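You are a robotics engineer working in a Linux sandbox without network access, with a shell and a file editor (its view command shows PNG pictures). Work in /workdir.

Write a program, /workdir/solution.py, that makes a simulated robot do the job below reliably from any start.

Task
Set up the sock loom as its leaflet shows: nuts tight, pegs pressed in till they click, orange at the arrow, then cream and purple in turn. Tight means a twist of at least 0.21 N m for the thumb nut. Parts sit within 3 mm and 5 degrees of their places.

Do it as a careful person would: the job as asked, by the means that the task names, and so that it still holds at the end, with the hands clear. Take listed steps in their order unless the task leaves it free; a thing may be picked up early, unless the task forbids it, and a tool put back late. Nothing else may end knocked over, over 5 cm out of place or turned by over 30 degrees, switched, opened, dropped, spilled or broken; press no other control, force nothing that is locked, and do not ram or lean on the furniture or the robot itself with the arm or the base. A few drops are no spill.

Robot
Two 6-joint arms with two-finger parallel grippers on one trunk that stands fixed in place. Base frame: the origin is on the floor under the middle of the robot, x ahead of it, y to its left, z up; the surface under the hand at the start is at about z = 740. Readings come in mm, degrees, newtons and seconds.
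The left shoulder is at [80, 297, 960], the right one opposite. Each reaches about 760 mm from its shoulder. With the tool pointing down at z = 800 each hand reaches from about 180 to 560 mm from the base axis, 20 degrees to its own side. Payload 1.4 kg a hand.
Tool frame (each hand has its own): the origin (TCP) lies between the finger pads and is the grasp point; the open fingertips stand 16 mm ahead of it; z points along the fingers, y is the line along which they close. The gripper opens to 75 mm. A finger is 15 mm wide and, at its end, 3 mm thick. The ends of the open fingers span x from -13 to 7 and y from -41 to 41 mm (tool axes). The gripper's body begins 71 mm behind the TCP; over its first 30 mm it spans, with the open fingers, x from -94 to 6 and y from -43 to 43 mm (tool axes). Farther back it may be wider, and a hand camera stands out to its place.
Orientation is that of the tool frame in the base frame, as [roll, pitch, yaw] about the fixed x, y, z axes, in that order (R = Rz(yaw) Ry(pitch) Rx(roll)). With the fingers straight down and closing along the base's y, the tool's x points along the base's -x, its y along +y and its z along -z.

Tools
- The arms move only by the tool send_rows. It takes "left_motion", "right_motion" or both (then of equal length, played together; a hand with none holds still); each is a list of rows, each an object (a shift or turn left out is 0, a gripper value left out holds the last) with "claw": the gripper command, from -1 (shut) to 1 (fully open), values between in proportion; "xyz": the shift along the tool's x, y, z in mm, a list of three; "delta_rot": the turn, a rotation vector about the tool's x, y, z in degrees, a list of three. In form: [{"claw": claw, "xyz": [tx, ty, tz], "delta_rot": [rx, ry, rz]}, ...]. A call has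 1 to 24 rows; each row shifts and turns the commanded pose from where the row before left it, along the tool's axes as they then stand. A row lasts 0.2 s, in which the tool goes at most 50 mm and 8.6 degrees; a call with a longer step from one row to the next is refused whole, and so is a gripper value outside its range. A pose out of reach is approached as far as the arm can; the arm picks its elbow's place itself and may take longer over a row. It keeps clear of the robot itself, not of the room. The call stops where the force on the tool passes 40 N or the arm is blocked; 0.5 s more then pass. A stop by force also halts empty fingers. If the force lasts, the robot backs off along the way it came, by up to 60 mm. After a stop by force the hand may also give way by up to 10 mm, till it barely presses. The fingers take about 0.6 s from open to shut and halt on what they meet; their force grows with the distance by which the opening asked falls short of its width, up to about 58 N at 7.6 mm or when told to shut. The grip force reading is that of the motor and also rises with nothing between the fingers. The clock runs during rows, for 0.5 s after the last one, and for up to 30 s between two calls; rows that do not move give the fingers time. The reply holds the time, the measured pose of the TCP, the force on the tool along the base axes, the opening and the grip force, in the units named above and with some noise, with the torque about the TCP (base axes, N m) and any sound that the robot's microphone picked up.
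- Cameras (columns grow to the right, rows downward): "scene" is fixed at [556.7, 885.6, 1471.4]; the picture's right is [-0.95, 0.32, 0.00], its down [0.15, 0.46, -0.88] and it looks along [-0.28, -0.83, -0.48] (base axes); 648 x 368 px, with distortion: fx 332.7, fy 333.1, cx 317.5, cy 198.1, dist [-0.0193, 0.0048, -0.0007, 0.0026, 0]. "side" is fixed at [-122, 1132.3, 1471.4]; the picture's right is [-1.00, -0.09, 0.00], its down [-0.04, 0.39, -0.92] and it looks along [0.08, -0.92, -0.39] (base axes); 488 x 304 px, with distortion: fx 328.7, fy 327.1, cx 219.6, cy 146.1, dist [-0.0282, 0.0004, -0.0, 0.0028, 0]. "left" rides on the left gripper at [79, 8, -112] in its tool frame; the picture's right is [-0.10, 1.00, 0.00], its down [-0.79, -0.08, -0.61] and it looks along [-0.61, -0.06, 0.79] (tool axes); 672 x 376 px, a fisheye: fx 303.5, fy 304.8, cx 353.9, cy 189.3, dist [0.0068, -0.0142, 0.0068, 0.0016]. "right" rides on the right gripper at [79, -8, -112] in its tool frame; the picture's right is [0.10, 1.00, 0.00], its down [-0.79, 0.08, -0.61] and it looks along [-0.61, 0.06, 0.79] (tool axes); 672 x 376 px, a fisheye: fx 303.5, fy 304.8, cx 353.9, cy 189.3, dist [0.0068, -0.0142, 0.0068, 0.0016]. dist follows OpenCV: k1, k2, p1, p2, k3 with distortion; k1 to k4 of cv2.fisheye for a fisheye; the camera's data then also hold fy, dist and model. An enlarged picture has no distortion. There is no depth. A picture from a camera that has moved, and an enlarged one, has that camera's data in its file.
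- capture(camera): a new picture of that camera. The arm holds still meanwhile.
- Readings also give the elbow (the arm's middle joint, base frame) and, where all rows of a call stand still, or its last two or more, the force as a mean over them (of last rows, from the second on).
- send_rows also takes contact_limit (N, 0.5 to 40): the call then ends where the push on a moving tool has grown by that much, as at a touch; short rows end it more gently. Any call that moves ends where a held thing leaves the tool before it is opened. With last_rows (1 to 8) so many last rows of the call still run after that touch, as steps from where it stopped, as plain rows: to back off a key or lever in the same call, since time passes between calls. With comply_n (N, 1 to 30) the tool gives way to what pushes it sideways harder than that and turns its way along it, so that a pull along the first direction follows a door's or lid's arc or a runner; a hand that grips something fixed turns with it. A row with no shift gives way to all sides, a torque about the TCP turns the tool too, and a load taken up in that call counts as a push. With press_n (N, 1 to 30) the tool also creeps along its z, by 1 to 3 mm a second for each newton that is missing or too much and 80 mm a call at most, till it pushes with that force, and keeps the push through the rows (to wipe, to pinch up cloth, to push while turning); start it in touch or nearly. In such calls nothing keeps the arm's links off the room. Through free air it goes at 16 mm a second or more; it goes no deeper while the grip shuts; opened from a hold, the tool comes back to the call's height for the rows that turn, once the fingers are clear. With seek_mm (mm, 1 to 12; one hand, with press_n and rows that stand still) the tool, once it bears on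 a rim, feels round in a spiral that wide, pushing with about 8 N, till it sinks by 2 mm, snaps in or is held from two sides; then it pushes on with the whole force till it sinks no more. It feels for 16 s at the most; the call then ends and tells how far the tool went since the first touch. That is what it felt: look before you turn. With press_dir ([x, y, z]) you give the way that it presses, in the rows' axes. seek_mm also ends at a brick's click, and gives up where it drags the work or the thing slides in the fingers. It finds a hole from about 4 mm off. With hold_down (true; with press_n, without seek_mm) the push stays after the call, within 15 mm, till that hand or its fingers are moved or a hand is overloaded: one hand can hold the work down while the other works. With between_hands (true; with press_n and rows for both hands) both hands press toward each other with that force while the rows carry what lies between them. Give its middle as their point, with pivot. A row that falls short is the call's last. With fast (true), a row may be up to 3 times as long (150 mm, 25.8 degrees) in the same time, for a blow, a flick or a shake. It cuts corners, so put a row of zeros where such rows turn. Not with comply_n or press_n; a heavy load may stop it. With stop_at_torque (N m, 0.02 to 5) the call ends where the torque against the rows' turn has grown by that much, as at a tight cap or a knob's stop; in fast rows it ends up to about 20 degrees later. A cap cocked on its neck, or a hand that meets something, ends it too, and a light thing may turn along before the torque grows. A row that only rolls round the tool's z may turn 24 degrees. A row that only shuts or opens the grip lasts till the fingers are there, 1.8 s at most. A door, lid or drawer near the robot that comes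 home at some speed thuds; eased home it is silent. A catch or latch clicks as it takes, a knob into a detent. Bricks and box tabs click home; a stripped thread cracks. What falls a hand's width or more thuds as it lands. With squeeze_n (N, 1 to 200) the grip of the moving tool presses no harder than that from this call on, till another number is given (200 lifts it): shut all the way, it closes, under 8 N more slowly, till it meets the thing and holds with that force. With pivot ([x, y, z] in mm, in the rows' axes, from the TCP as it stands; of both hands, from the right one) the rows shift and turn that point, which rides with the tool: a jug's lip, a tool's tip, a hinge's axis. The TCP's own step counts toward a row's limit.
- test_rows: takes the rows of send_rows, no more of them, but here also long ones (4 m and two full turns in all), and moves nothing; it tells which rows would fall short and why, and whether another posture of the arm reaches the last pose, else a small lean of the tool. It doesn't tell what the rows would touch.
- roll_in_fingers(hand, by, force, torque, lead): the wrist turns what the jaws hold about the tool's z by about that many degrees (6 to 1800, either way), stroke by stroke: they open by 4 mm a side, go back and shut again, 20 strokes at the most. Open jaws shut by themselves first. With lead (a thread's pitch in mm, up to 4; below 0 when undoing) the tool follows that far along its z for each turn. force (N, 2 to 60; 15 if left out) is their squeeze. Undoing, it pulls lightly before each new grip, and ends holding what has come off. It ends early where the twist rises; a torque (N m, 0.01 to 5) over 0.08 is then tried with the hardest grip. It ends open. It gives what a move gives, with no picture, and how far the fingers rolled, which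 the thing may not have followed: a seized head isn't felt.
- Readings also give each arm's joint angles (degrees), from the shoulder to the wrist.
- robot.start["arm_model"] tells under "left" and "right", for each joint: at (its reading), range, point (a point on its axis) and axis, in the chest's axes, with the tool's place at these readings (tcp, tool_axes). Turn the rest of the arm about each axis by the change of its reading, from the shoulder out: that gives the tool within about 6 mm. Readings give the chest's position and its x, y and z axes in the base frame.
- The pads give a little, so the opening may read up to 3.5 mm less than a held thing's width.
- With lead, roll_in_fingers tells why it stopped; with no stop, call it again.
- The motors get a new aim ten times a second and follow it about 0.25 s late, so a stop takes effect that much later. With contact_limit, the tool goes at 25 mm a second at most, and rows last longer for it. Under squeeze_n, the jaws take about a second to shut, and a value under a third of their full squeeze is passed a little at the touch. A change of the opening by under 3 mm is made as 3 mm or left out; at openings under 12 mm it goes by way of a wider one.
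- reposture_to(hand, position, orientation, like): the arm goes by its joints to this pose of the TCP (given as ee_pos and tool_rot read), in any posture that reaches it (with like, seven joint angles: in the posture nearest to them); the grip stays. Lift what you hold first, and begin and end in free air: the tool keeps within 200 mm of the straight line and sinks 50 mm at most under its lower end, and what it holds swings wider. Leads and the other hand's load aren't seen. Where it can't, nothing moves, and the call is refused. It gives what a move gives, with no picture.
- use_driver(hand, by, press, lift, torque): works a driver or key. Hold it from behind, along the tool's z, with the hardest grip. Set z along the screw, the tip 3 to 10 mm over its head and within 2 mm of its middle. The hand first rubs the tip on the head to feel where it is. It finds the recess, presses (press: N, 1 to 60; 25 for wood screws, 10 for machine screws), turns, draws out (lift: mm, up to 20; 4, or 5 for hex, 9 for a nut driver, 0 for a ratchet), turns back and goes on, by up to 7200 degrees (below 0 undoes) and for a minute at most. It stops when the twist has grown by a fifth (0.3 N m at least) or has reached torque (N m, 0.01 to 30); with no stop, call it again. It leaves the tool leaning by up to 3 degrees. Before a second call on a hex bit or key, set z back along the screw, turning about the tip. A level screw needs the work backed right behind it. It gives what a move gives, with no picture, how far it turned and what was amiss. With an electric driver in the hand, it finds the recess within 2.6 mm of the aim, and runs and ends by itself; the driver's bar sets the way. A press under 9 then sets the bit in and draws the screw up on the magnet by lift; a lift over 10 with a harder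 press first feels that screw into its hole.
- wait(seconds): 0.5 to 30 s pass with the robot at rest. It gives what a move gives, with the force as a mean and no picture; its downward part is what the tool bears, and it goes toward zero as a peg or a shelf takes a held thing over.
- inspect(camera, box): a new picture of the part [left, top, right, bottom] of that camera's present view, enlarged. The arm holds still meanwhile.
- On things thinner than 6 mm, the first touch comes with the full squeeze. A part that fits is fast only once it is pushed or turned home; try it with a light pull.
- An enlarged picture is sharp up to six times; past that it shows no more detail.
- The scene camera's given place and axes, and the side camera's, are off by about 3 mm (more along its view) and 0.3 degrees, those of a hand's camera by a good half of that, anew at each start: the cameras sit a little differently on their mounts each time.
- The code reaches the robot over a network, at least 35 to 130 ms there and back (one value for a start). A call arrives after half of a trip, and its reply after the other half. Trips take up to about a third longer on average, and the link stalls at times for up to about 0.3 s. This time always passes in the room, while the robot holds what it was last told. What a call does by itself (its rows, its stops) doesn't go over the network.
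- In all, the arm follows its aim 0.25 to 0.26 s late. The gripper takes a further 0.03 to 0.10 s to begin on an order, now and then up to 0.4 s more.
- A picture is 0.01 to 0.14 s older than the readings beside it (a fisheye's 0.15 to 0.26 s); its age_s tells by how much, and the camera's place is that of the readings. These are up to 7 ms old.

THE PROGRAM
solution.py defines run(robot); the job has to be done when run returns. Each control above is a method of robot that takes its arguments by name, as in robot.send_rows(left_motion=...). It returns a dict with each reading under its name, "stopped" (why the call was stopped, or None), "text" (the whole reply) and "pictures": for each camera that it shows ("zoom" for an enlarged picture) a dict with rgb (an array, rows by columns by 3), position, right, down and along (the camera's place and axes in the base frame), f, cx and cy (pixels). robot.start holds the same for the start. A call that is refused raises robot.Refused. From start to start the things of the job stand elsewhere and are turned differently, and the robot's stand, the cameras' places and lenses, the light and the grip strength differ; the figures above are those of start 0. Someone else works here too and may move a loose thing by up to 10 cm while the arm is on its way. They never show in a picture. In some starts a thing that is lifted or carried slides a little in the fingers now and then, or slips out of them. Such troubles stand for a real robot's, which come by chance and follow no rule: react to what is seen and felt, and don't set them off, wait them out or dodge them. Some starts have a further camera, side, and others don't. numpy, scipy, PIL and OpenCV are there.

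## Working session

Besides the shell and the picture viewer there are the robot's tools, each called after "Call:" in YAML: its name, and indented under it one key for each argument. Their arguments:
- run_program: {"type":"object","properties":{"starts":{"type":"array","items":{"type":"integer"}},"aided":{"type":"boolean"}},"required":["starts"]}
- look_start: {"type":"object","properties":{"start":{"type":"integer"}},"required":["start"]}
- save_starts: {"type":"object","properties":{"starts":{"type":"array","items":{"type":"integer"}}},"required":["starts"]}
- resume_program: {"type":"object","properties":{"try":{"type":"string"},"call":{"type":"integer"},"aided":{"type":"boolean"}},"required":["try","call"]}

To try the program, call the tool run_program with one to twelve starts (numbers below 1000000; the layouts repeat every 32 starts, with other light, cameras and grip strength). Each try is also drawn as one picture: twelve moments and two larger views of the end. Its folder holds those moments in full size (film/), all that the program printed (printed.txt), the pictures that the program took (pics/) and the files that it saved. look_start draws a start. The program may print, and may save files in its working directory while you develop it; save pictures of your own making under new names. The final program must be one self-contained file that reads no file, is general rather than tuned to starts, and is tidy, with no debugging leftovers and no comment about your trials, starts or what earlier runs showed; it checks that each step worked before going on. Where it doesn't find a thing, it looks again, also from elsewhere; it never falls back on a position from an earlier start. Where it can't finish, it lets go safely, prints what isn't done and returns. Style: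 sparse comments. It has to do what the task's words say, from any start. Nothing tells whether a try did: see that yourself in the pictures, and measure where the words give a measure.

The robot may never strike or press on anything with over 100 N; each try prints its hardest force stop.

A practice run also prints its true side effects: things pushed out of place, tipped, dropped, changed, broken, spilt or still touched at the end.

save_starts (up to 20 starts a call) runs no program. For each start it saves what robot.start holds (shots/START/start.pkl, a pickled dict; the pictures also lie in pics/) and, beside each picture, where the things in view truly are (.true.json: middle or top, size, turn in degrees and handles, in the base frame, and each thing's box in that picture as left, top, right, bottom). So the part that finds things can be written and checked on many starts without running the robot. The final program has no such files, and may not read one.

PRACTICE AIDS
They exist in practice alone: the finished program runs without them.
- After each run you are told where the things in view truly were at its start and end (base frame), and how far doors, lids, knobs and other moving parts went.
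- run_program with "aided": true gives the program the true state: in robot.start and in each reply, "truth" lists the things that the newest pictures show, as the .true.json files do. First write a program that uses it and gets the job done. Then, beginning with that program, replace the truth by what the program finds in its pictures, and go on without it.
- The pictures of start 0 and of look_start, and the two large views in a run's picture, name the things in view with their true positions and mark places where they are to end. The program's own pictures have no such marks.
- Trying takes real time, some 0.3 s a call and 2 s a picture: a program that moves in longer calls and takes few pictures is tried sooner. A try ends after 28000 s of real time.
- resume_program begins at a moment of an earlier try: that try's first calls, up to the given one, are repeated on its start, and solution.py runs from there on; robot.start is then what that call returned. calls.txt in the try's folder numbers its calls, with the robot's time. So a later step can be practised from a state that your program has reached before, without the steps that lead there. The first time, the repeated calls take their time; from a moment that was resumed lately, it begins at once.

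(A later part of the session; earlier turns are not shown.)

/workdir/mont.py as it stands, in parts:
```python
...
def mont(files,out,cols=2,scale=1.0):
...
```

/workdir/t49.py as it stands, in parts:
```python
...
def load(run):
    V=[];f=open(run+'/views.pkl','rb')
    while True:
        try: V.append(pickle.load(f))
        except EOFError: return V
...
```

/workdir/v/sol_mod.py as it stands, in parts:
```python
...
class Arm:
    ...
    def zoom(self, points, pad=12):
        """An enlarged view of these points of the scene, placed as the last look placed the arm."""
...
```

Call:
run_program:
  starts: [3075,3080,28,29,30,31,3073,3077,3085,3092,3094,3096]

```text
start 3075: the program ran to its end; ended at 2694 s after 1533 calls; force stops 0; side effects: none; picture: runs/045_start3075/film.png
truly, at the start (base frame, mm): loom bridge middle [329.0, 120.0, 753.0], turned 93.0 degrees; loom bridge middle [411.0, -373.0, 757.0], turned 25.0 degrees; thumb nut middle [448.0, -139.0, 758.0], turned 80.0 degrees; thumb nut middle [446.0, -234.0, 758.0], turned -163.0 degrees; loom peg middle [523.0, 211.0, 758.0], turned 56.0 degrees; loom peg middle [506.0, -610.0, 753.0], turned -167.0 degrees; loom peg middle [395.0, 85.0, 779.0], turned -90.0 degrees; loom peg middle [410.0, -435.0, 758.0], turned -92.0 degrees; loom peg middle [450.0, 228.0, 754.0], turned 156.0 degrees; loom peg middle [415.0, -550.0, 758.0], turned -118.0 degrees; loom peg middle [463.0, 85.0, 779.0], turned -90.0 degrees; loom peg middle [463.0, -465.0, 779.0], turned -90.0 degrees; loom peg middle [481.0, 51.0, 758.0], turned -105.0 degrees; loom peg middle [551.0, -432.0, 758.0], turned -100.0 degrees; loom peg middle [557.0, 189.0, 758.0], turned -171.0 degrees; loom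 peg middle [565.0, -510.0, 779.0], turned -90.0 degrees
truly, at the end (base frame, mm): loom bridge middle [540.0, -37.0, 765.0], turned 91.0 degrees; loom bridge middle [539.0, -342.0, 765.0], turned -90.0 degrees; thumb nut middle [539.0, -362.0, 778.0], turned 127.0 degrees; thumb nut middle [540.0, -16.0, 778.0], turned 158.0 degrees; loom peg middle [507.0, -99.0, 788.0], turned -109.0 degrees; loom peg middle [573.0, -249.0, 787.0], turned -160.0 degrees; loom peg middle [507.0, -219.0, 787.0], turned -124.0 degrees; loom peg middle [572.0, -189.0, 787.0], turned -154.0 degrees; loom peg middle [506.0, -279.0, 787.0], turned -71.0 degrees; loom peg middle [507.0, -189.0, 787.0], turned -151.0 degrees; loom peg middle [507.0, -159.0, 787.0], turned -116.0 degrees; loom peg middle [539.0, -308.0, 787.0], turned 27.0 degrees; loom peg middle [572.0, -279.0, 787.0], turned -163.0 degrees; loom peg middle [507.0, -249.0, 787.0], turned -10.0 degrees; loom peg middle [573.0, -219.0, 787.0], turned 80.0 degrees; loom peg middle [507.0, -129.0, 787.0], turned -41.0 degrees
Trouble: the fingers do not get down
The loom is set up.

start 3080: the program ran to its end; ended at 2854 s after 1616 calls; force stops 0; side effects: none; picture: runs/045_start3080/film.png
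truly, at the start (base frame, mm): loom bridge middle [367.0, 70.0, 757.0], turned 166.0 degrees; loom bridge middle [382.0, -234.0, 757.0], turned 37.0 degrees; thumb nut middle [398.0, -24.0, 758.0], turned 42.0 degrees; thumb nut middle [406.0, -109.0, 758.0], turned -60.0 degrees; loom peg middle [523.0, 337.0, 747.0], turned 80.0 degrees; loom peg middle [472.0, -454.0, 758.0], turned -139.0 degrees; loom peg middle [445.0, 150.0, 758.0], turned -84.0 degrees; loom peg middle [430.0, -325.0, 758.0], turned 128.0 degrees; loom peg middle [353.0, 242.0, 758.0], turned 152.0 degrees; loom peg middle [376.0, -490.0, 758.0], turned 110.0 degrees; loom peg middle [463.0, 185.0, 779.0], turned -90.0 degrees; loom peg middle [463.0, -365.0, 779.0], turned -90.0 degrees; loom peg middle [543.0, 154.0, 758.0], turned -94.0 degrees; loom peg middle [531.0, -365.0, 779.0], turned -90.0 degrees; loom peg middle [547.0, 288.0, 758.0], turned 167.0 degrees; loom peg middle [616.0, -452.0, 758.0], turned -132.0 degrees
truly, at the end (base frame, mm): loom bridge middle [540.0, 63.0, 765.0], turned 90.0 degrees; loom bridge middle [539.0, -244.0, 765.0], turned -90.0 degrees; thumb nut middle [540.0, -263.0, 778.0], turned 30.0 degrees; thumb nut middle [540.0, 83.0, 778.0], turned -66.0 degrees; loom peg middle [507.0, 0.0, 787.0], turned 11.0 degrees; loom peg middle [573.0, -30.0, 787.0], turned -180.0 degrees; loom peg middle [507.0, -180.0, 787.0], turned 2.0 degrees; loom peg middle [507.0, -90.0, 787.0], turned -169.0 degrees; loom peg middle [573.0, 0.0, 788.0], turned 135.0 degrees; loom peg middle [507.0, -30.0, 787.0], turned -165.0 degrees; loom peg middle [507.0, -60.0, 787.0], turned -24.0 degrees; loom peg middle [539.0, -210.0, 787.0], turned 25.0 degrees; loom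 peg middle [573.0, -60.0, 787.0], turned -135.0 degrees; loom peg middle [507.0, -150.0, 787.0], turned -72.0 degrees; loom peg middle [507.0, -120.0, 787.0], turned 123.0 degrees; loom peg middle [572.0, -90.0, 787.0], turned -144.0 degrees
Trouble: the thumb nut is not where it was
Trouble: the fingers do not get down
Trouble: stopped in row 2 (left hand): the held thing left the tool; the commanded pose is now the measured one
The loom is set up.

start 28: the program ran to its end; ended at 3531 s after 1859 calls; force stops 1, the hardest at 40 N; side effects: none; picture: runs/045_start28/film.png
truly, at the start (base frame, mm): loom bridge middle [333.0, 158.0, 755.0], turned -94.0 degrees; loom bridge middle [381.0, -286.0, 757.0], turned -174.0 degrees; thumb nut middle [383.0, -15.0, 758.0], turned -104.0 degrees; thumb nut middle [417.0, -143.0, 758.0], turned -84.0 degrees; loom peg middle [465.0, 272.0, 758.0], turned -140.0 degrees; loom peg middle [470.0, -496.0, 757.0], turned 173.0 degrees; loom peg middle [440.0, 140.0, 758.0], turned 154.0 degrees; loom peg middle [395.0, -365.0, 779.0], turned -90.0 degrees; loom peg middle [429.0, 230.0, 779.0], turned -90.0 degrees; loom peg middle [380.0, -465.0, 758.0], turned -171.0 degrees; loom peg middle [463.0, 185.0, 779.0], turned -90.0 degrees; loom peg middle [463.0, -365.0, 779.0], turned -90.0 degrees; loom peg middle [504.0, 143.0, 758.0], turned -74.0 degrees; loom peg middle [531.0, -365.0, 779.0], turned -90.0 degrees; loom peg middle [611.0, 291.0, 758.0], turned 148.0 degrees; loom peg middle [515.0, -473.0, 758.0], turned 145.0 degrees
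truly, at the end (base frame, mm): loom bridge middle [540.0, 63.0, 765.0], turned 90.0 degrees; loom bridge middle [539.0, -243.0, 765.0], turned -89.0 degrees; thumb nut middle [540.0, 83.0, 778.0], turned -52.0 degrees; thumb nut middle [539.0, -263.0, 778.0], turned -11.0 degrees; loom peg middle [465.0, 272.0, 758.0], turned -140.0 degrees; loom peg middle [572.0, -90.0, 787.0], turned 175.0 degrees; loom peg middle [572.0, -180.0, 787.0], turned -123.0 degrees; loom peg middle [506.0, -150.0, 787.0], turned 33.0 degrees; loom peg middle [507.0, -60.0, 788.0], turned -71.0 degrees; loom peg middle [507.0, -30.0, 787.0], turned -135.0 degrees; loom peg middle [573.0, 0.0, 787.0], turned -15.0 degrees; loom peg middle [539.0, -209.0, 787.0], turned 26.0 degrees; loom peg middle [507.0, -120.0, 787.0], turned 153.0 degrees; loom peg middle [507.0, -90.0, 787.0], turned -20.0 degrees; loom peg middle [506.0, -180.0, 787.0], turned 29.0 degrees; loom peg middle [573.0, -30.0, 787.0], turned -149.0 degrees
Trouble: the thumb nut is not where it was
Trouble: stopped in row 6 (right hand): the held thing left the tool; the commanded pose is now the measured one
Trouble: stopped in row 2 (left hand): the force on the tool passed its limit at 40 N (the readings are from after the stop); the commanded pose is now the measured one
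Trouble: stopped in row 19 (right hand): the held thing left the tool; the commanded pose is now the measured one
Trouble: the fingers did not shut on the cream peg
Not done: 1 x orange peg not fitted; 1 x cream peg not fitted

start 29: the program ran to its end; ended at 3033 s after 1690 calls; force stops 1, the hardest at 40 N; side effects: none; picture: runs/045_start29/film.png
truly, at the start (base frame, mm): loom bridge middle [369.0, 41.0, 757.0], turned 93.0 degrees; loom bridge middle [395.0, -269.0, 757.0], turned -76.0 degrees; thumb nut middle [409.0, -63.0, 758.0], turned -165.0 degrees; thumb nut middle [383.0, -152.0, 758.0], turned 26.0 degrees; loom peg middle [511.0, 237.0, 758.0], turned 168.0 degrees; loom peg middle [446.0, -531.0, 758.0], turned -82.0 degrees; loom peg middle [362.0, 121.0, 758.0], turned -170.0 degrees; loom peg middle [395.0, -415.0, 779.0], turned -90.0 degrees; loom peg middle [374.0, 249.0, 758.0], turned 124.0 degrees; loom peg middle [414.0, -513.0, 758.0], turned -58.0 degrees; loom peg middle [437.0, 90.0, 758.0], turned -65.0 degrees; loom peg middle [463.0, -415.0, 779.0], turned -90.0 degrees; loom peg middle [508.0, 89.0, 758.0], turned -141.0 degrees; loom peg middle [531.0, -415.0, 779.0], turned -90.0 degrees; loom peg middle [580.0, 249.0, 758.0], turned -179.0 degrees; loom peg middle [591.0, -497.0, 758.0], turned -90.0 degrees
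truly, at the end (base frame, mm): loom bridge middle [540.0, 14.0, 765.0], turned 91.0 degrees; loom bridge middle [540.0, -292.0, 765.0], turned -90.0 degrees; thumb nut middle [541.0, -313.0, 778.0], turned 121.0 degrees; thumb nut middle [540.0, 33.0, 778.0], turned 112.0 degrees; loom peg middle [507.0, -50.0, 787.0], turned 157.0 degrees; loom peg middle [573.0, -140.0, 787.0], turned -148.0 degrees; loom peg middle [573.0, -230.0, 787.0], turned 143.0 degrees; loom peg middle [507.0, -200.0, 787.0], turned 43.0 degrees; loom peg middle [507.0, -230.0, 787.0], turned 25.0 degrees; loom peg middle [507.0, -80.0, 787.0], turned -169.0 degrees; loom peg middle [507.0, -170.0, 787.0], turned -29.0 degrees; loom peg middle [540.0, -258.0, 787.0], turned 35.0 degrees; loom peg middle [573.0, -170.0, 787.0], turned -151.0 degrees; loom peg middle [507.0, -140.0, 787.0], turned -56.0 degrees; loom peg middle [573.0, -50.0, 787.0], turned 141.0 degrees; loom peg middle [573.0, -200.0, 787.0], turned -4.0 degrees
Trouble: the bridge is not to be made out in the fingers
Trouble: the thumb nut is not to be made out in the fingers
Trouble: the pose is out of reach
Trouble: the pose is out of reach
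Trouble: the peg is not to be made out in the fingers
Trouble: the purple peg is not where it was
The loom is set up.

start 30: the program ran to its end; ended at 2394 s after 1364 calls; force stops 0; side effects: none; picture: runs/045_start30/film.png
truly, at the start (base frame, mm): loom bridge middle [334.0, 41.0, 757.0], turned 86.0 degrees; loom bridge middle [346.0, -260.0, 757.0], turned -42.0 degrees; thumb nut middle [357.0, -105.0, 758.0], turned 67.0 degrees; thumb nut middle [380.0, -156.0, 758.0], turned -174.0 degrees; loom peg middle [462.0, 233.0, 758.0], turned 128.0 degrees; loom peg middle [429.0, -513.0, 758.0], turned -168.0 degrees; loom peg middle [345.0, 135.0, 779.0], turned -90.0 degrees; loom peg middle [373.0, -360.0, 758.0], turned -150.0 degrees; loom peg middle [347.0, 228.0, 758.0], turned 130.0 degrees; loom peg middle [353.0, -497.0, 758.0], turned -102.0 degrees; loom peg middle [413.0, 135.0, 779.0], turned -90.0 degrees; loom peg middle [413.0, -415.0, 779.0], turned -90.0 degrees; loom peg middle [492.0, 106.0, 758.0], turned 85.0 degrees; loom peg middle [454.0, -383.0, 758.0], turned 81.0 degrees; loom peg middle [498.0, 233.0, 758.0], turned 125.0 degrees; loom peg middle [480.0, -530.0, 758.0], turned 170.0 degrees
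truly, at the end (base frame, mm): loom bridge middle [489.0, 13.0, 765.0], turned 90.0 degrees; loom bridge middle [489.0, -293.0, 765.0], turned -89.0 degrees; thumb nut middle [489.0, 33.0, 778.0], turned 28.0 degrees; thumb nut middle [489.0, -313.0, 778.0], turned 171.0 degrees; loom peg middle [456.0, -50.0, 787.0], turned -28.0 degrees; loom peg middle [522.0, -140.0, 787.0], turned 123.0 degrees; loom peg middle [456.0, -110.0, 787.0], turned -124.0 degrees; loom peg middle [456.0, -140.0, 787.0], turned 9.0 degrees; loom peg middle [456.0, -230.0, 787.0], turned 23.0 degrees; loom peg middle [522.0, -200.0, 787.0], turned -130.0 degrees; loom peg middle [456.0, -170.0, 787.0], turned -118.0 degrees; loom peg middle [489.0, -259.0, 787.0], turned 37.0 degrees; loom peg middle [522.0, -110.0, 787.0], turned -153.0 degrees; loom peg middle [522.0, -80.0, 787.0], turned 101.0 degrees; loom peg middle [522.0, -50.0, 787.0], turned 128.0 degrees; loom peg middle [456.0, -80.0, 787.0], turned -158.0 degrees
Trouble: stopped in row 19 (right hand): the held thing left the tool; the commanded pose is now the measured one
The loom is set up.

start 31: the program ran to its end; ended at 2379 s after 1351 calls; force stops 0; side effects: none; picture: runs/045_start31/film.png
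truly, at the start (base frame, mm): loom bridge middle [278.0, 84.0, 757.0], turned -34.0 degrees; loom bridge middle [305.0, -238.0, 757.0], turned -90.0 degrees; thumb nut middle [341.0, -29.0, 758.0], turned -160.0 degrees; thumb nut middle [321.0, -92.0, 758.0], turned -84.0 degrees; loom peg middle [388.0, 267.0, 758.0], turned 92.0 degrees; loom peg middle [397.0, -410.0, 779.0], turned -90.0 degrees; loom peg middle [285.0, 154.0, 758.0], turned 94.0 degrees; loom peg middle [329.0, -321.0, 758.0], turned -150.0 degrees; loom peg middle [364.0, 297.0, 758.0], turned 92.0 degrees; loom peg middle [305.0, -482.0, 758.0], turned -83.0 degrees; loom peg middle [363.0, 185.0, 779.0], turned -90.0 degrees; loom peg middle [400.0, -327.0, 758.0], turned -104.0 degrees; loom peg middle [454.0, 142.0, 758.0], turned -126.0 degrees; loom peg middle [431.0, -365.0, 779.0], turned -90.0 degrees; loom peg middle [491.0, 298.0, 758.0], turned 171.0 degrees; loom peg middle [430.0, -443.0, 758.0], turned -103.0 degrees
truly, at the end (base frame, mm): loom bridge middle [439.0, 63.0, 765.0], turned 90.0 degrees; loom bridge middle [440.0, -244.0, 765.0], turned -90.0 degrees; thumb nut middle [440.0, -263.0, 778.0], turned -174.0 degrees; thumb nut middle [439.0, 83.0, 778.0], turned -88.0 degrees; loom peg middle [406.0, -1.0, 787.0], turned 126.0 degrees; loom peg middle [473.0, -150.0, 787.0], turned 52.0 degrees; loom peg middle [473.0, -180.0, 787.0], turned 179.0 degrees; loom peg middle [472.0, -30.0, 787.0], turned -29.0 degrees; loom peg middle [407.0, -121.0, 787.0], turned -33.0 degrees; loom peg middle [407.0, -91.0, 787.0], turned 3.0 degrees; loom peg middle [406.0, -61.0, 787.0], turned -15.0 degrees; loom peg middle [439.0, -210.0, 787.0], turned -153.0 degrees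; loom peg middle [472.0, -60.0, 788.0], turned 163.0 degrees; loom peg middle [407.0, -151.0, 787.0], turned 38.0 degrees; loom peg middle [472.0, 0.0, 787.0], turned 160.0 degrees; loom peg middle [472.0, -90.0, 787.0], turned -137.0 degrees
Trouble: the pose is out of reach
The loom is set up.

start 3073: the program ran to its end; ended at 2497 s after 1416 calls; force stops 0; side effects: none; picture: runs/045_start3073/film.png
truly, at the start (base frame, mm): loom bridge middle [232.0, 64.0, 754.0], turned 89.0 degrees; loom bridge middle [336.0, -280.0, 757.0], turned 70.0 degrees; thumb nut middle [290.0, -65.0, 758.0], turned 126.0 degrees; thumb nut middle [333.0, -142.0, 758.0], turned -173.0 degrees; loom peg middle [397.0, 230.0, 779.0], turned -90.0 degrees; loom peg middle [356.0, -443.0, 758.0], turned -79.0 degrees; loom peg middle [308.0, 149.0, 758.0], turned -95.0 degrees; loom peg middle [295.0, -365.0, 779.0], turned -90.0 degrees; loom peg middle [370.0, 277.0, 758.0], turned 5.0 degrees; loom peg middle [230.0, -470.0, 753.0], turned -127.0 degrees; loom peg middle [363.0, 185.0, 779.0], turned -90.0 degrees; loom peg middle [363.0, -365.0, 779.0], turned -90.0 degrees; loom peg middle [431.0, 185.0, 779.0], turned -90.0 degrees; loom peg middle [411.0, -321.0, 758.0], turned -75.0 degrees; loom peg middle [422.0, 305.0, 758.0], turned 44.0 degrees; loom peg middle [432.0, -468.0, 758.0], turned 23.0 degrees
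truly, at the end (base frame, mm): loom bridge middle [440.0, 63.0, 765.0], turned 90.0 degrees; loom bridge middle [439.0, -243.0, 765.0], turned -90.0 degrees; thumb nut middle [440.0, 83.0, 778.0], turned 148.0 degrees; thumb nut middle [439.0, -263.0, 778.0], turned 173.0 degrees; loom peg middle [407.0, 0.0, 787.0], turned -26.0 degrees; loom peg middle [473.0, -30.0, 787.0], turned 7.0 degrees; loom peg middle [406.0, -180.0, 787.0], turned -174.0 degrees; loom peg middle [407.0, -150.0, 787.0], turned 54.0 degrees; loom peg middle [472.0, -181.0, 787.0], turned -177.0 degrees; loom peg middle [472.0, -91.0, 787.0], turned 74.0 degrees; loom peg middle [407.0, -60.0, 787.0], turned -17.0 degrees; loom peg middle [439.0, -209.0, 787.0], turned 44.0 degrees; loom peg middle [473.0, -1.0, 787.0], turned -7.0 degrees; loom peg middle [407.0, -90.0, 787.0], turned -145.0 degrees; loom peg middle [473.0, -61.0, 787.0], turned -53.0 degrees; loom peg middle [407.0, -30.0, 787.0], turned 44.0 degrees
Trouble: the fingers did not shut on the cream peg
The loom is set up.

start 3077: the program ran to its end; ended at 3471 s after 1990 calls; force stops 0; side effects: none; picture: runs/045_start3077/film.png
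truly, at the start (base frame, mm): loom bridge middle [380.0, 75.0, 757.0], turned -168.0 degrees; loom bridge middle [405.0, -188.0, 757.0], turned -90.0 degrees; thumb nut middle [415.0, 0.0, 758.0], turned -90.0 degrees; thumb nut middle [415.0, -80.0, 758.0], turned -90.0 degrees; loom peg middle [447.0, 321.0, 758.0], turned -124.0 degrees; loom peg middle [496.0, -440.0, 758.0], turned -104.0 degrees; loom peg middle [432.0, 196.0, 758.0], turned -121.0 degrees; loom peg middle [428.0, -278.0, 758.0], turned -107.0 degrees; loom peg middle [416.0, 317.0, 758.0], turned -115.0 degrees; loom peg middle [430.0, -462.0, 747.0], turned -90.0 degrees; loom peg middle [509.0, 200.0, 758.0], turned -84.0 degrees; loom peg middle [463.0, -315.0, 779.0], turned -90.0 degrees; loom peg middle [576.0, 195.0, 758.0], turned 62.0 degrees; loom peg middle [531.0, -315.0, 779.0], turned -90.0 degrees; loom peg middle [565.0, 280.0, 779.0], turned -90.0 degrees; loom peg middle [589.0, -459.0, 753.0], turned -55.0 degrees
truly, at the end (base frame, mm): loom bridge middle [539.0, -192.0, 765.0], turned -90.0 degrees; loom bridge middle [539.0, 114.0, 765.0], turned 90.0 degrees; thumb nut middle [539.0, 134.0, 778.0], turned -67.0 degrees; thumb nut middle [539.0, -212.0, 778.0], turned -44.0 degrees; loom peg middle [506.0, 51.0, 787.0], turned 166.0 degrees; loom peg middle [506.0, -39.0, 787.0], turned 17.0 degrees; loom peg middle [572.0, 51.0, 787.0], turned 171.0 degrees; loom peg middle [572.0, -39.0, 787.0], turned -107.0 degrees; loom peg middle [572.0, -9.0, 787.0], turned 172.0 degrees; loom peg middle [506.0, 21.0, 787.0], turned 128.0 degrees; loom peg middle [506.0, -69.0, 787.0], turned -56.0 degrees; loom peg middle [539.0, -158.0, 787.0], turned 31.0 degrees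; loom peg middle [506.0, -129.0, 787.0], turned 158.0 degrees; loom peg middle [506.0, -99.0, 787.0], turned -66.0 degrees; loom peg middle [506.0, -9.0, 788.0], turned -96.0 degrees; loom peg middle [572.0, -99.0, 787.0], turned -138.0 degrees
Trouble: the bridge is not where it was
Trouble: stopped in row 4 (left hand): the held thing left the tool; the commanded pose is now the measured one
Trouble: the purple peg is not where it was
Trouble: the fingers did not shut on the cream peg
Trouble: the peg does not go in
The loom is set up.

start 3085: the program ran to its end; ended at 2924 s after 1671 calls; force stops 0; side effects: none; picture: runs/045_start3085/film.png
truly, at the start (base frame, mm): loom bridge middle [353.0, 16.0, 757.0], turned -19.0 degrees; loom bridge middle [398.0, -262.0, 757.0], turned 10.0 degrees; thumb nut middle [415.0, -50.0, 758.0], turned -90.0 degrees; thumb nut middle [382.0, -117.0, 758.0], turned -150.0 degrees; loom peg middle [524.0, 281.0, 758.0], turned 138.0 degrees; loom peg middle [478.0, -457.0, 758.0], turned -26.0 degrees; loom peg middle [379.0, 117.0, 758.0], turned 32.0 degrees; loom peg middle [387.0, -316.0, 758.0], turned 145.0 degrees; loom peg middle [360.0, 211.0, 758.0], turned -179.0 degrees; loom peg middle [391.0, -474.0, 758.0], turned 58.0 degrees; loom peg middle [455.0, 127.0, 758.0], turned 96.0 degrees; loom peg middle [443.0, -328.0, 758.0], turned 88.0 degrees; loom peg middle [501.0, 148.0, 758.0], turned 63.0 degrees; loom peg middle [518.0, -325.0, 758.0], turned 103.0 degrees; loom peg middle [585.0, 271.0, 758.0], turned 76.0 degrees; loom peg middle [583.0, -466.0, 758.0], turned 86.0 degrees
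truly, at the end (base frame, mm): loom bridge middle [539.0, 63.0, 765.0], turned 90.0 degrees; loom bridge middle [539.0, -244.0, 765.0], turned -89.0 degrees; thumb nut middle [539.0, 83.0, 778.0], turned -36.0 degrees; thumb nut middle [539.0, -263.0, 778.0], turned -98.0 degrees; loom peg middle [506.0, 0.0, 787.0], turned 131.0 degrees; loom peg middle [572.0, -31.0, 787.0], turned -115.0 degrees; loom peg middle [506.0, -60.0, 787.0], turned -26.0 degrees; loom peg middle [506.0, -150.0, 787.0], turned -175.0 degrees; loom peg middle [572.0, 0.0, 787.0], turned 133.0 degrees; loom peg middle [506.0, -30.0, 787.0], turned 35.0 degrees; loom peg middle [506.0, -120.0, 788.0], turned -178.0 degrees; loom peg middle [539.0, -210.0, 787.0], turned 178.0 degrees; loom peg middle [572.0, -60.0, 787.0], turned -139.0 degrees; loom peg middle [572.0, -150.0, 787.0], turned -177.0 degrees; loom peg middle [506.0, -180.0, 787.0], turned 122.0 degrees; loom peg middle [506.0, -90.0, 787.0], turned 40.0 degrees
Trouble: stopped in row 5 (left hand): the held thing left the tool; the commanded pose is now the measured one
Trouble: the fingers did not shut on the purple peg
Trouble: stopped in row 6 (right hand): the held thing left the tool; the commanded pose is now the measured one
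Trouble: the cream peg is not where it was
The loom is set up.

start 3092: the program ran to its end; ended at 2923 s after 1605 calls; force stops 0; side effects: none; picture: runs/045_start3092/film.png
truly, at the start (base frame, mm): loom bridge middle [203.0, 20.0, 757.0], turned 20.0 degrees; loom bridge middle [256.0, -226.0, 757.0], turned -170.0 degrees; thumb nut middle [247.0, -66.0, 758.0], turned 27.0 degrees; thumb nut middle [267.0, -167.0, 758.0], turned -7.0 degrees; loom peg middle [345.0, 274.0, 758.0], turned -145.0 degrees; loom peg middle [418.0, -463.0, 758.0], turned -57.0 degrees; loom peg middle [216.0, 159.0, 758.0], turned -153.0 degrees; loom peg middle [260.0, -322.0, 758.0], turned 42.0 degrees; loom peg middle [285.0, 287.0, 758.0], turned 120.0 degrees; loom peg middle [276.0, -451.0, 758.0], turned -120.0 degrees; loom peg middle [289.0, 143.0, 758.0], turned 132.0 degrees; loom peg middle [329.0, -321.0, 758.0], turned -157.0 degrees; loom peg middle [381.0, 185.0, 779.0], turned -90.0 degrees; loom peg middle [381.0, -365.0, 779.0], turned -90.0 degrees; loom peg middle [451.0, 277.0, 758.0], turned -154.0 degrees; loom peg middle [459.0, -450.0, 758.0], turned -126.0 degrees
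truly, at the end (base frame, mm): loom bridge middle [390.0, 64.0, 765.0], turned 90.0 degrees; loom bridge middle [389.0, -243.0, 765.0], turned -90.0 degrees; thumb nut middle [390.0, 84.0, 778.0], turned -9.0 degrees; thumb nut middle [389.0, -262.0, 778.0], turned 129.0 degrees; loom peg middle [357.0, 1.0, 787.0], turned 149.0 degrees; loom peg middle [357.0, -29.0, 787.0], turned -153.0 degrees; loom peg middle [356.0, -179.0, 788.0], turned 98.0 degrees; loom peg middle [423.0, -89.0, 787.0], turned -165.0 degrees; loom peg middle [423.0, -119.0, 787.0], turned -138.0 degrees; loom peg middle [423.0, -29.0, 787.0], turned -159.0 degrees; loom peg middle [422.0, -179.0, 788.0], turned -145.0 degrees; loom peg middle [390.0, 30.0, 787.0], turned 62.0 degrees; loom peg middle [357.0, -59.0, 787.0], turned -21.0 degrees; loom peg middle [422.0, -149.0, 787.0], turned 54.0 degrees; loom peg middle [423.0, -59.0, 787.0], turned 119.0 degrees; loom peg middle [357.0, -89.0, 787.0], turned -141.0 degrees
Trouble: the bridge is not to be made out in the fingers
Trouble: the peg is not to be made out in the fingers
Trouble: the cream peg is not where it was
The loom is set up.

start 3094: the program ran to its end; ended at 2596 s after 1436 calls; force stops 0; side effects: none; picture: runs/045_start3094/film.png
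truly, at the start (base frame, mm): loom bridge middle [316.0, -54.0, 757.0], turned 166.0 degrees; loom bridge middle [355.0, -338.0, 757.0], turned -90.0 degrees; thumb nut middle [335.0, -117.0, 758.0], turned 180.0 degrees; thumb nut middle [389.0, -183.0, 758.0], turned 142.0 degrees; loom peg middle [462.0, 173.0, 758.0], turned 53.0 degrees; loom peg middle [460.0, -579.0, 758.0], turned -33.0 degrees; loom peg middle [351.0, 30.0, 758.0], turned -157.0 degrees; loom peg middle [345.0, -465.0, 779.0], turned -90.0 degrees; loom peg middle [318.0, 157.0, 758.0], turned 112.0 degrees; loom peg middle [411.0, -583.0, 758.0], turned -125.0 degrees; loom peg middle [413.0, 85.0, 779.0], turned -90.0 degrees; loom peg middle [413.0, -465.0, 779.0], turned -90.0 degrees; loom peg middle [471.0, 47.0, 758.0], turned -91.0 degrees; loom peg middle [555.0, -434.0, 758.0], turned -90.0 degrees; loom peg middle [544.0, 204.0, 758.0], turned -104.0 degrees; loom peg middle [504.0, -551.0, 758.0], turned -107.0 degrees
truly, at the end (base frame, mm): loom bridge middle [490.0, -37.0, 765.0], turned 90.0 degrees; loom bridge middle [489.0, -343.0, 765.0], turned -90.0 degrees; thumb nut middle [489.0, -363.0, 778.0], turned 78.0 degrees; thumb nut middle [490.0, -17.0, 778.0], turned -133.0 degrees; loom peg middle [457.0, -100.0, 787.0], turned 133.0 degrees; loom peg middle [456.0, -250.0, 787.0], turned -154.0 degrees; loom peg middle [456.0, -220.0, 787.0], turned -154.0 degrees; loom peg middle [456.0, -190.0, 787.0], turned 61.0 degrees; loom peg middle [456.0, -160.0, 787.0], turned 35.0 degrees; loom peg middle [522.0, -130.0, 787.0], turned -146.0 degrees; loom peg middle [456.0, -280.0, 787.0], turned -130.0 degrees; loom peg middle [489.0, -309.0, 787.0], turned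 44.0 degrees; loom peg middle [522.0, -280.0, 787.0], turned -164.0 degrees; loom peg middle [522.0, -190.0, 787.0], turned 58.0 degrees; loom peg middle [522.0, -220.0, 787.0], turned -154.0 degrees; loom peg middle [456.0, -130.0, 787.0], turned -141.0 degrees
Trouble: the fingers did not shut on the cream peg
Trouble: stopped in row 1 (right hand): the held thing left the tool; the commanded pose is now the measured one
The loom is set up.

start 3096: the program ran to its end; ended at 3270 s after 1822 calls; force stops 0; side effects: none; picture: runs/045_start3096/film.png
truly, at the start (base frame, mm): loom bridge middle [349.0, -61.0, 757.0], turned -111.0 degrees; loom bridge middle [653.0, -214.0, 757.0], turned 165.0 degrees; thumb nut middle [386.0, -164.0, 758.0], turned -75.0 degrees; thumb nut middle [413.0, -246.0, 758.0], turned 128.0 degrees; loom peg middle [462.0, 184.0, 758.0], turned 68.0 degrees; loom peg middle [481.0, -561.0, 758.0], turned -98.0 degrees; loom peg middle [359.0, 60.0, 758.0], turned -122.0 degrees; loom peg middle [395.0, -465.0, 779.0], turned -90.0 degrees; loom peg middle [361.0, 129.0, 758.0], turned -173.0 degrees; loom peg middle [398.0, -545.0, 758.0], turned -91.0 degrees; loom peg middle [450.0, 39.0, 758.0], turned -44.0 degrees; loom peg middle [450.0, -378.0, 758.0], turned 120.0 degrees; loom peg middle [516.0, 46.0, 758.0], turned -119.0 degrees; loom peg middle [506.0, -428.0, 758.0], turned -108.0 degrees; loom peg middle [586.0, 167.0, 758.0], turned -118.0 degrees; loom peg middle [583.0, -585.0, 758.0], turned -27.0 degrees
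truly, at the end (base frame, mm): loom bridge middle [539.0, -342.0, 765.0], turned -89.0 degrees; loom bridge middle [539.0, -36.0, 765.0], turned 90.0 degrees; thumb nut middle [539.0, -362.0, 778.0], turned -27.0 degrees; thumb nut middle [539.0, -16.0, 778.0], turned -140.0 degrees; loom peg middle [506.0, -99.0, 787.0], turned 10.0 degrees; loom peg middle [572.0, -129.0, 787.0], turned -146.0 degrees; loom peg middle [506.0, -159.0, 787.0], turned -175.0 degrees; loom peg middle [506.0, -249.0, 788.0], turned 36.0 degrees; loom peg middle [572.0, -99.0, 787.0], turned 120.0 degrees; loom peg middle [506.0, -129.0, 787.0], turned 6.0 degrees; loom peg middle [506.0, -279.0, 787.0], turned -11.0 degrees; loom peg middle [540.0, -70.0, 787.0], turned 102.0 degrees; loom peg middle [506.0, -219.0, 787.0], turned 173.0 degrees; loom peg middle [506.0, -189.0, 788.0], turned -3.0 degrees; loom peg middle [572.0, -279.0, 787.0], turned -163.0 degrees; loom peg middle [572.0, -189.0, 787.0], turned 88.0 degrees
Trouble: the peg does not go in
Trouble: the orange peg is not where it was
Trouble: stopped in row 6 (right hand): the held thing left the tool; the commanded pose is now the measured one
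The loom is set up.
```

```bash
cd /workdir; cp solution.py old/solution_045.py; cat src/*.py | diff - solution.py | head -5; ls runs/045_start28 runs/045_start28/film; ls runs/045_start28/pics | wc -l; ls runs/045_start28/pics | head; cat runs/045_start28/printed.txt; grep -v -E "s (send_rows|inspect|reposture_to)$" runs/045_start28/calls.txt | head -20
```

```text
runs/045_start28:
calls.txt
film
film.png
pics
printed.txt
solution.py

runs/045_start28/film:
00_0s.png
01_88s.png
02_195s.png
03_310s.png
04_590s.png
05_904s.png
06_1236s.png
07_1692s.png
08_2311s.png
09_2701s.png
10_3158s.png
11_3531s.png
770
000_left.json
000_left.png
000_right.json
000_right.png
000_scene.json
000_scene.png
000_side.json
000_side.png
006_zoom.json
006_zoom.png
Trouble: the thumb nut is not where it was
Trouble: stopped in row 6 (right hand): the held thing left the tool; the commanded pose is now the measured one
Trouble: stopped in row 2 (left hand): the force on the tool passed its limit at 40 N (the readings are from after the stop); the commanded pose is now the measured one
Trouble: stopped in row 19 (right hand): the held thing left the tool; the commanded pose is now the measured one
Trouble: the fingers did not shut on the cream peg
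Not done: 1 x orange peg not fitted; 1 x cream peg not fitted
```

View /workdir/runs/045_start28/film.png

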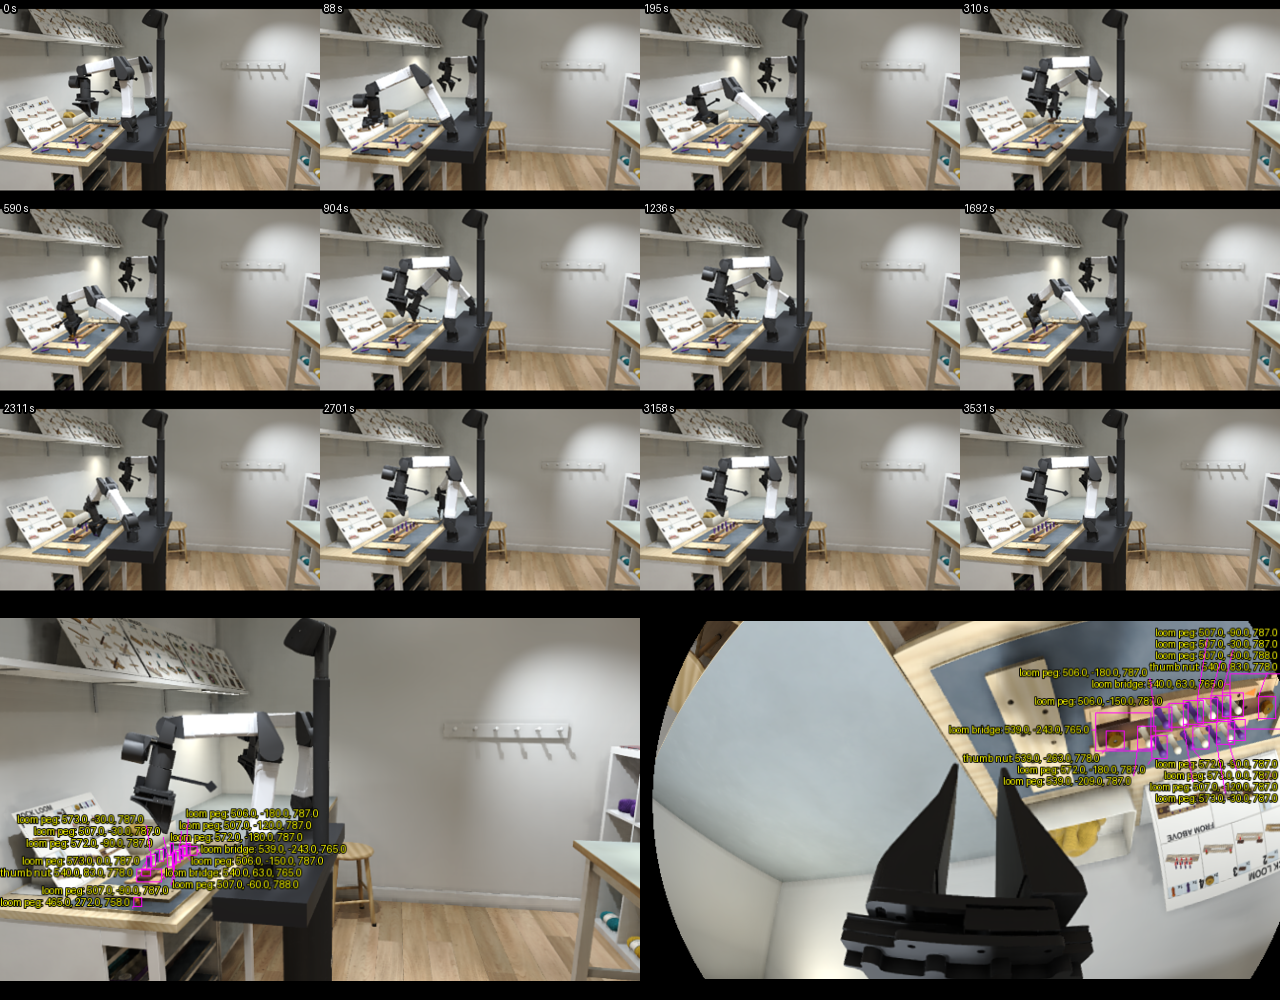

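Call:
look_start:
  start: 28

```text
time_s: 0.0
left_ee_pos: [295.3, 266.2, 994.2]
left_tool_rot: [179.5, 0.3, 179.6]
left_ft_force: [0.5, 0.2, -0.6]
left_torque: [0.0, 0.0, 0.02]
left_width: 74.9
left_grasp_force: 0.1
left_joint angles: [7.3, 1.8, 0.0, 99.5, 78.5, 90.5, 6.9]
left_elbow: [88.0, 296.1, 1223.9]
right_ee_pos: [299.8, -397.0, 1003.2]
right_tool_rot: [-179.5, -1.4, 179.2]
right_ft_force: [-0.5, 0.3, -0.1]
right_torque: [0.0, 0.03, 0.0]
right_width: 74.9
right_grasp_force: 0.1
right_joint angles: [-18.5, 7.3, 0.0, 91.8, 82.1, 90.9, -17.7]
right_elbow: [111.2, -317.0, 1222.0]
chest position: [0.0, -0.1, 959.9]
chest axes: [[1.0, 0.0, 0.0], [0.0, 1.0, 0.0], [0.0, 0.0, 1.0]]
pictures: runs/046_start28/pics/000_scene.png, runs/046_start28/pics/000_right.png, runs/046_start28/pics/000_left.png, runs/046_start28/pics/000_side.png
```

```bash
cd /workdir && cat runs/045_start28/pics/006_zoom.json | tr -d ' \n'; echo; cat mont.py; cat > t55.py <<'E'
import glob,json,sys,cv2,numpy as np
from mont import mont
def pics(run):
    T={int(l.split()[0]):float(l.split()[1]) for l in open(f'runs/{run}/calls.txt') if l[0].isdigit()}
    F=sorted(glob.glob(f'runs/{run}/pics/*zoom.png'),key=lambda s:int(s.split('/')[-1].split('_')[0]))
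    return [dict(json.load(open(f[:-3]+'json')),file=f,call=int(f.split('/')[-1].split('_')[0]),t=T.get(int(f.split('/')[-1].split('_')[0]),0)) for f in F]
if __name__=='__main__':
    P=pics(sys.argv[1]);ims=[]
    for i in eval(sys.argv[4]):
        im=cv2.imread(P[i]['file'])[::-1,::-1].copy();cv2.putText(im,'%d t%d'%(i%len(P),P[i]['t']),(10,50),0,1.6,(0,255,0),3);ims.append(im)
    mont(ims,'v/a.png',int(sys.argv[2]),float(sys.argv[3]))
E
python3 t55.py 045_start28 4 0.5 "range(15,27)"
```

```text
{"position":[321.9,54.0,1048.3],"right":[0.1013,0.9946,0.0227],"down":[0.6695,-0.085,0.7379],"along":[0.7358,-0.0596,-0.6745],"f":420.6,"cx":333.2,"cy":396.8,"age_s":0.227}
import sys,cv2,numpy as np
def mont(files,out,cols=2,scale=1.0):
    ims=[cv2.imread(f) if isinstance(f,str) else f for f in files]
    ims=[cv2.resize(i,None,fx=scale,fy=scale,interpolation=cv2.INTER_CUBIC if scale>1 else cv2.INTER_AREA) for i in ims]
    h=max(i.shape[0] for i in ims); w=max(i.shape[1] for i in ims)
    rows=(len(ims)+cols-1)//cols
    M=np.zeros((rows*h,cols*w,3),np.uint8)
    for k,i in enumerate(ims):
        r,c=divmod(k,cols); M[r*h:r*h+i.shape[0],c*w:c*w+i.shape[1]]=i
    cv2.imwrite(out,M)
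if __name__=='__main__':
    mont(sys.argv[4:],sys.argv[1],int(sys.argv[2]),float(sys.argv[3]))
```

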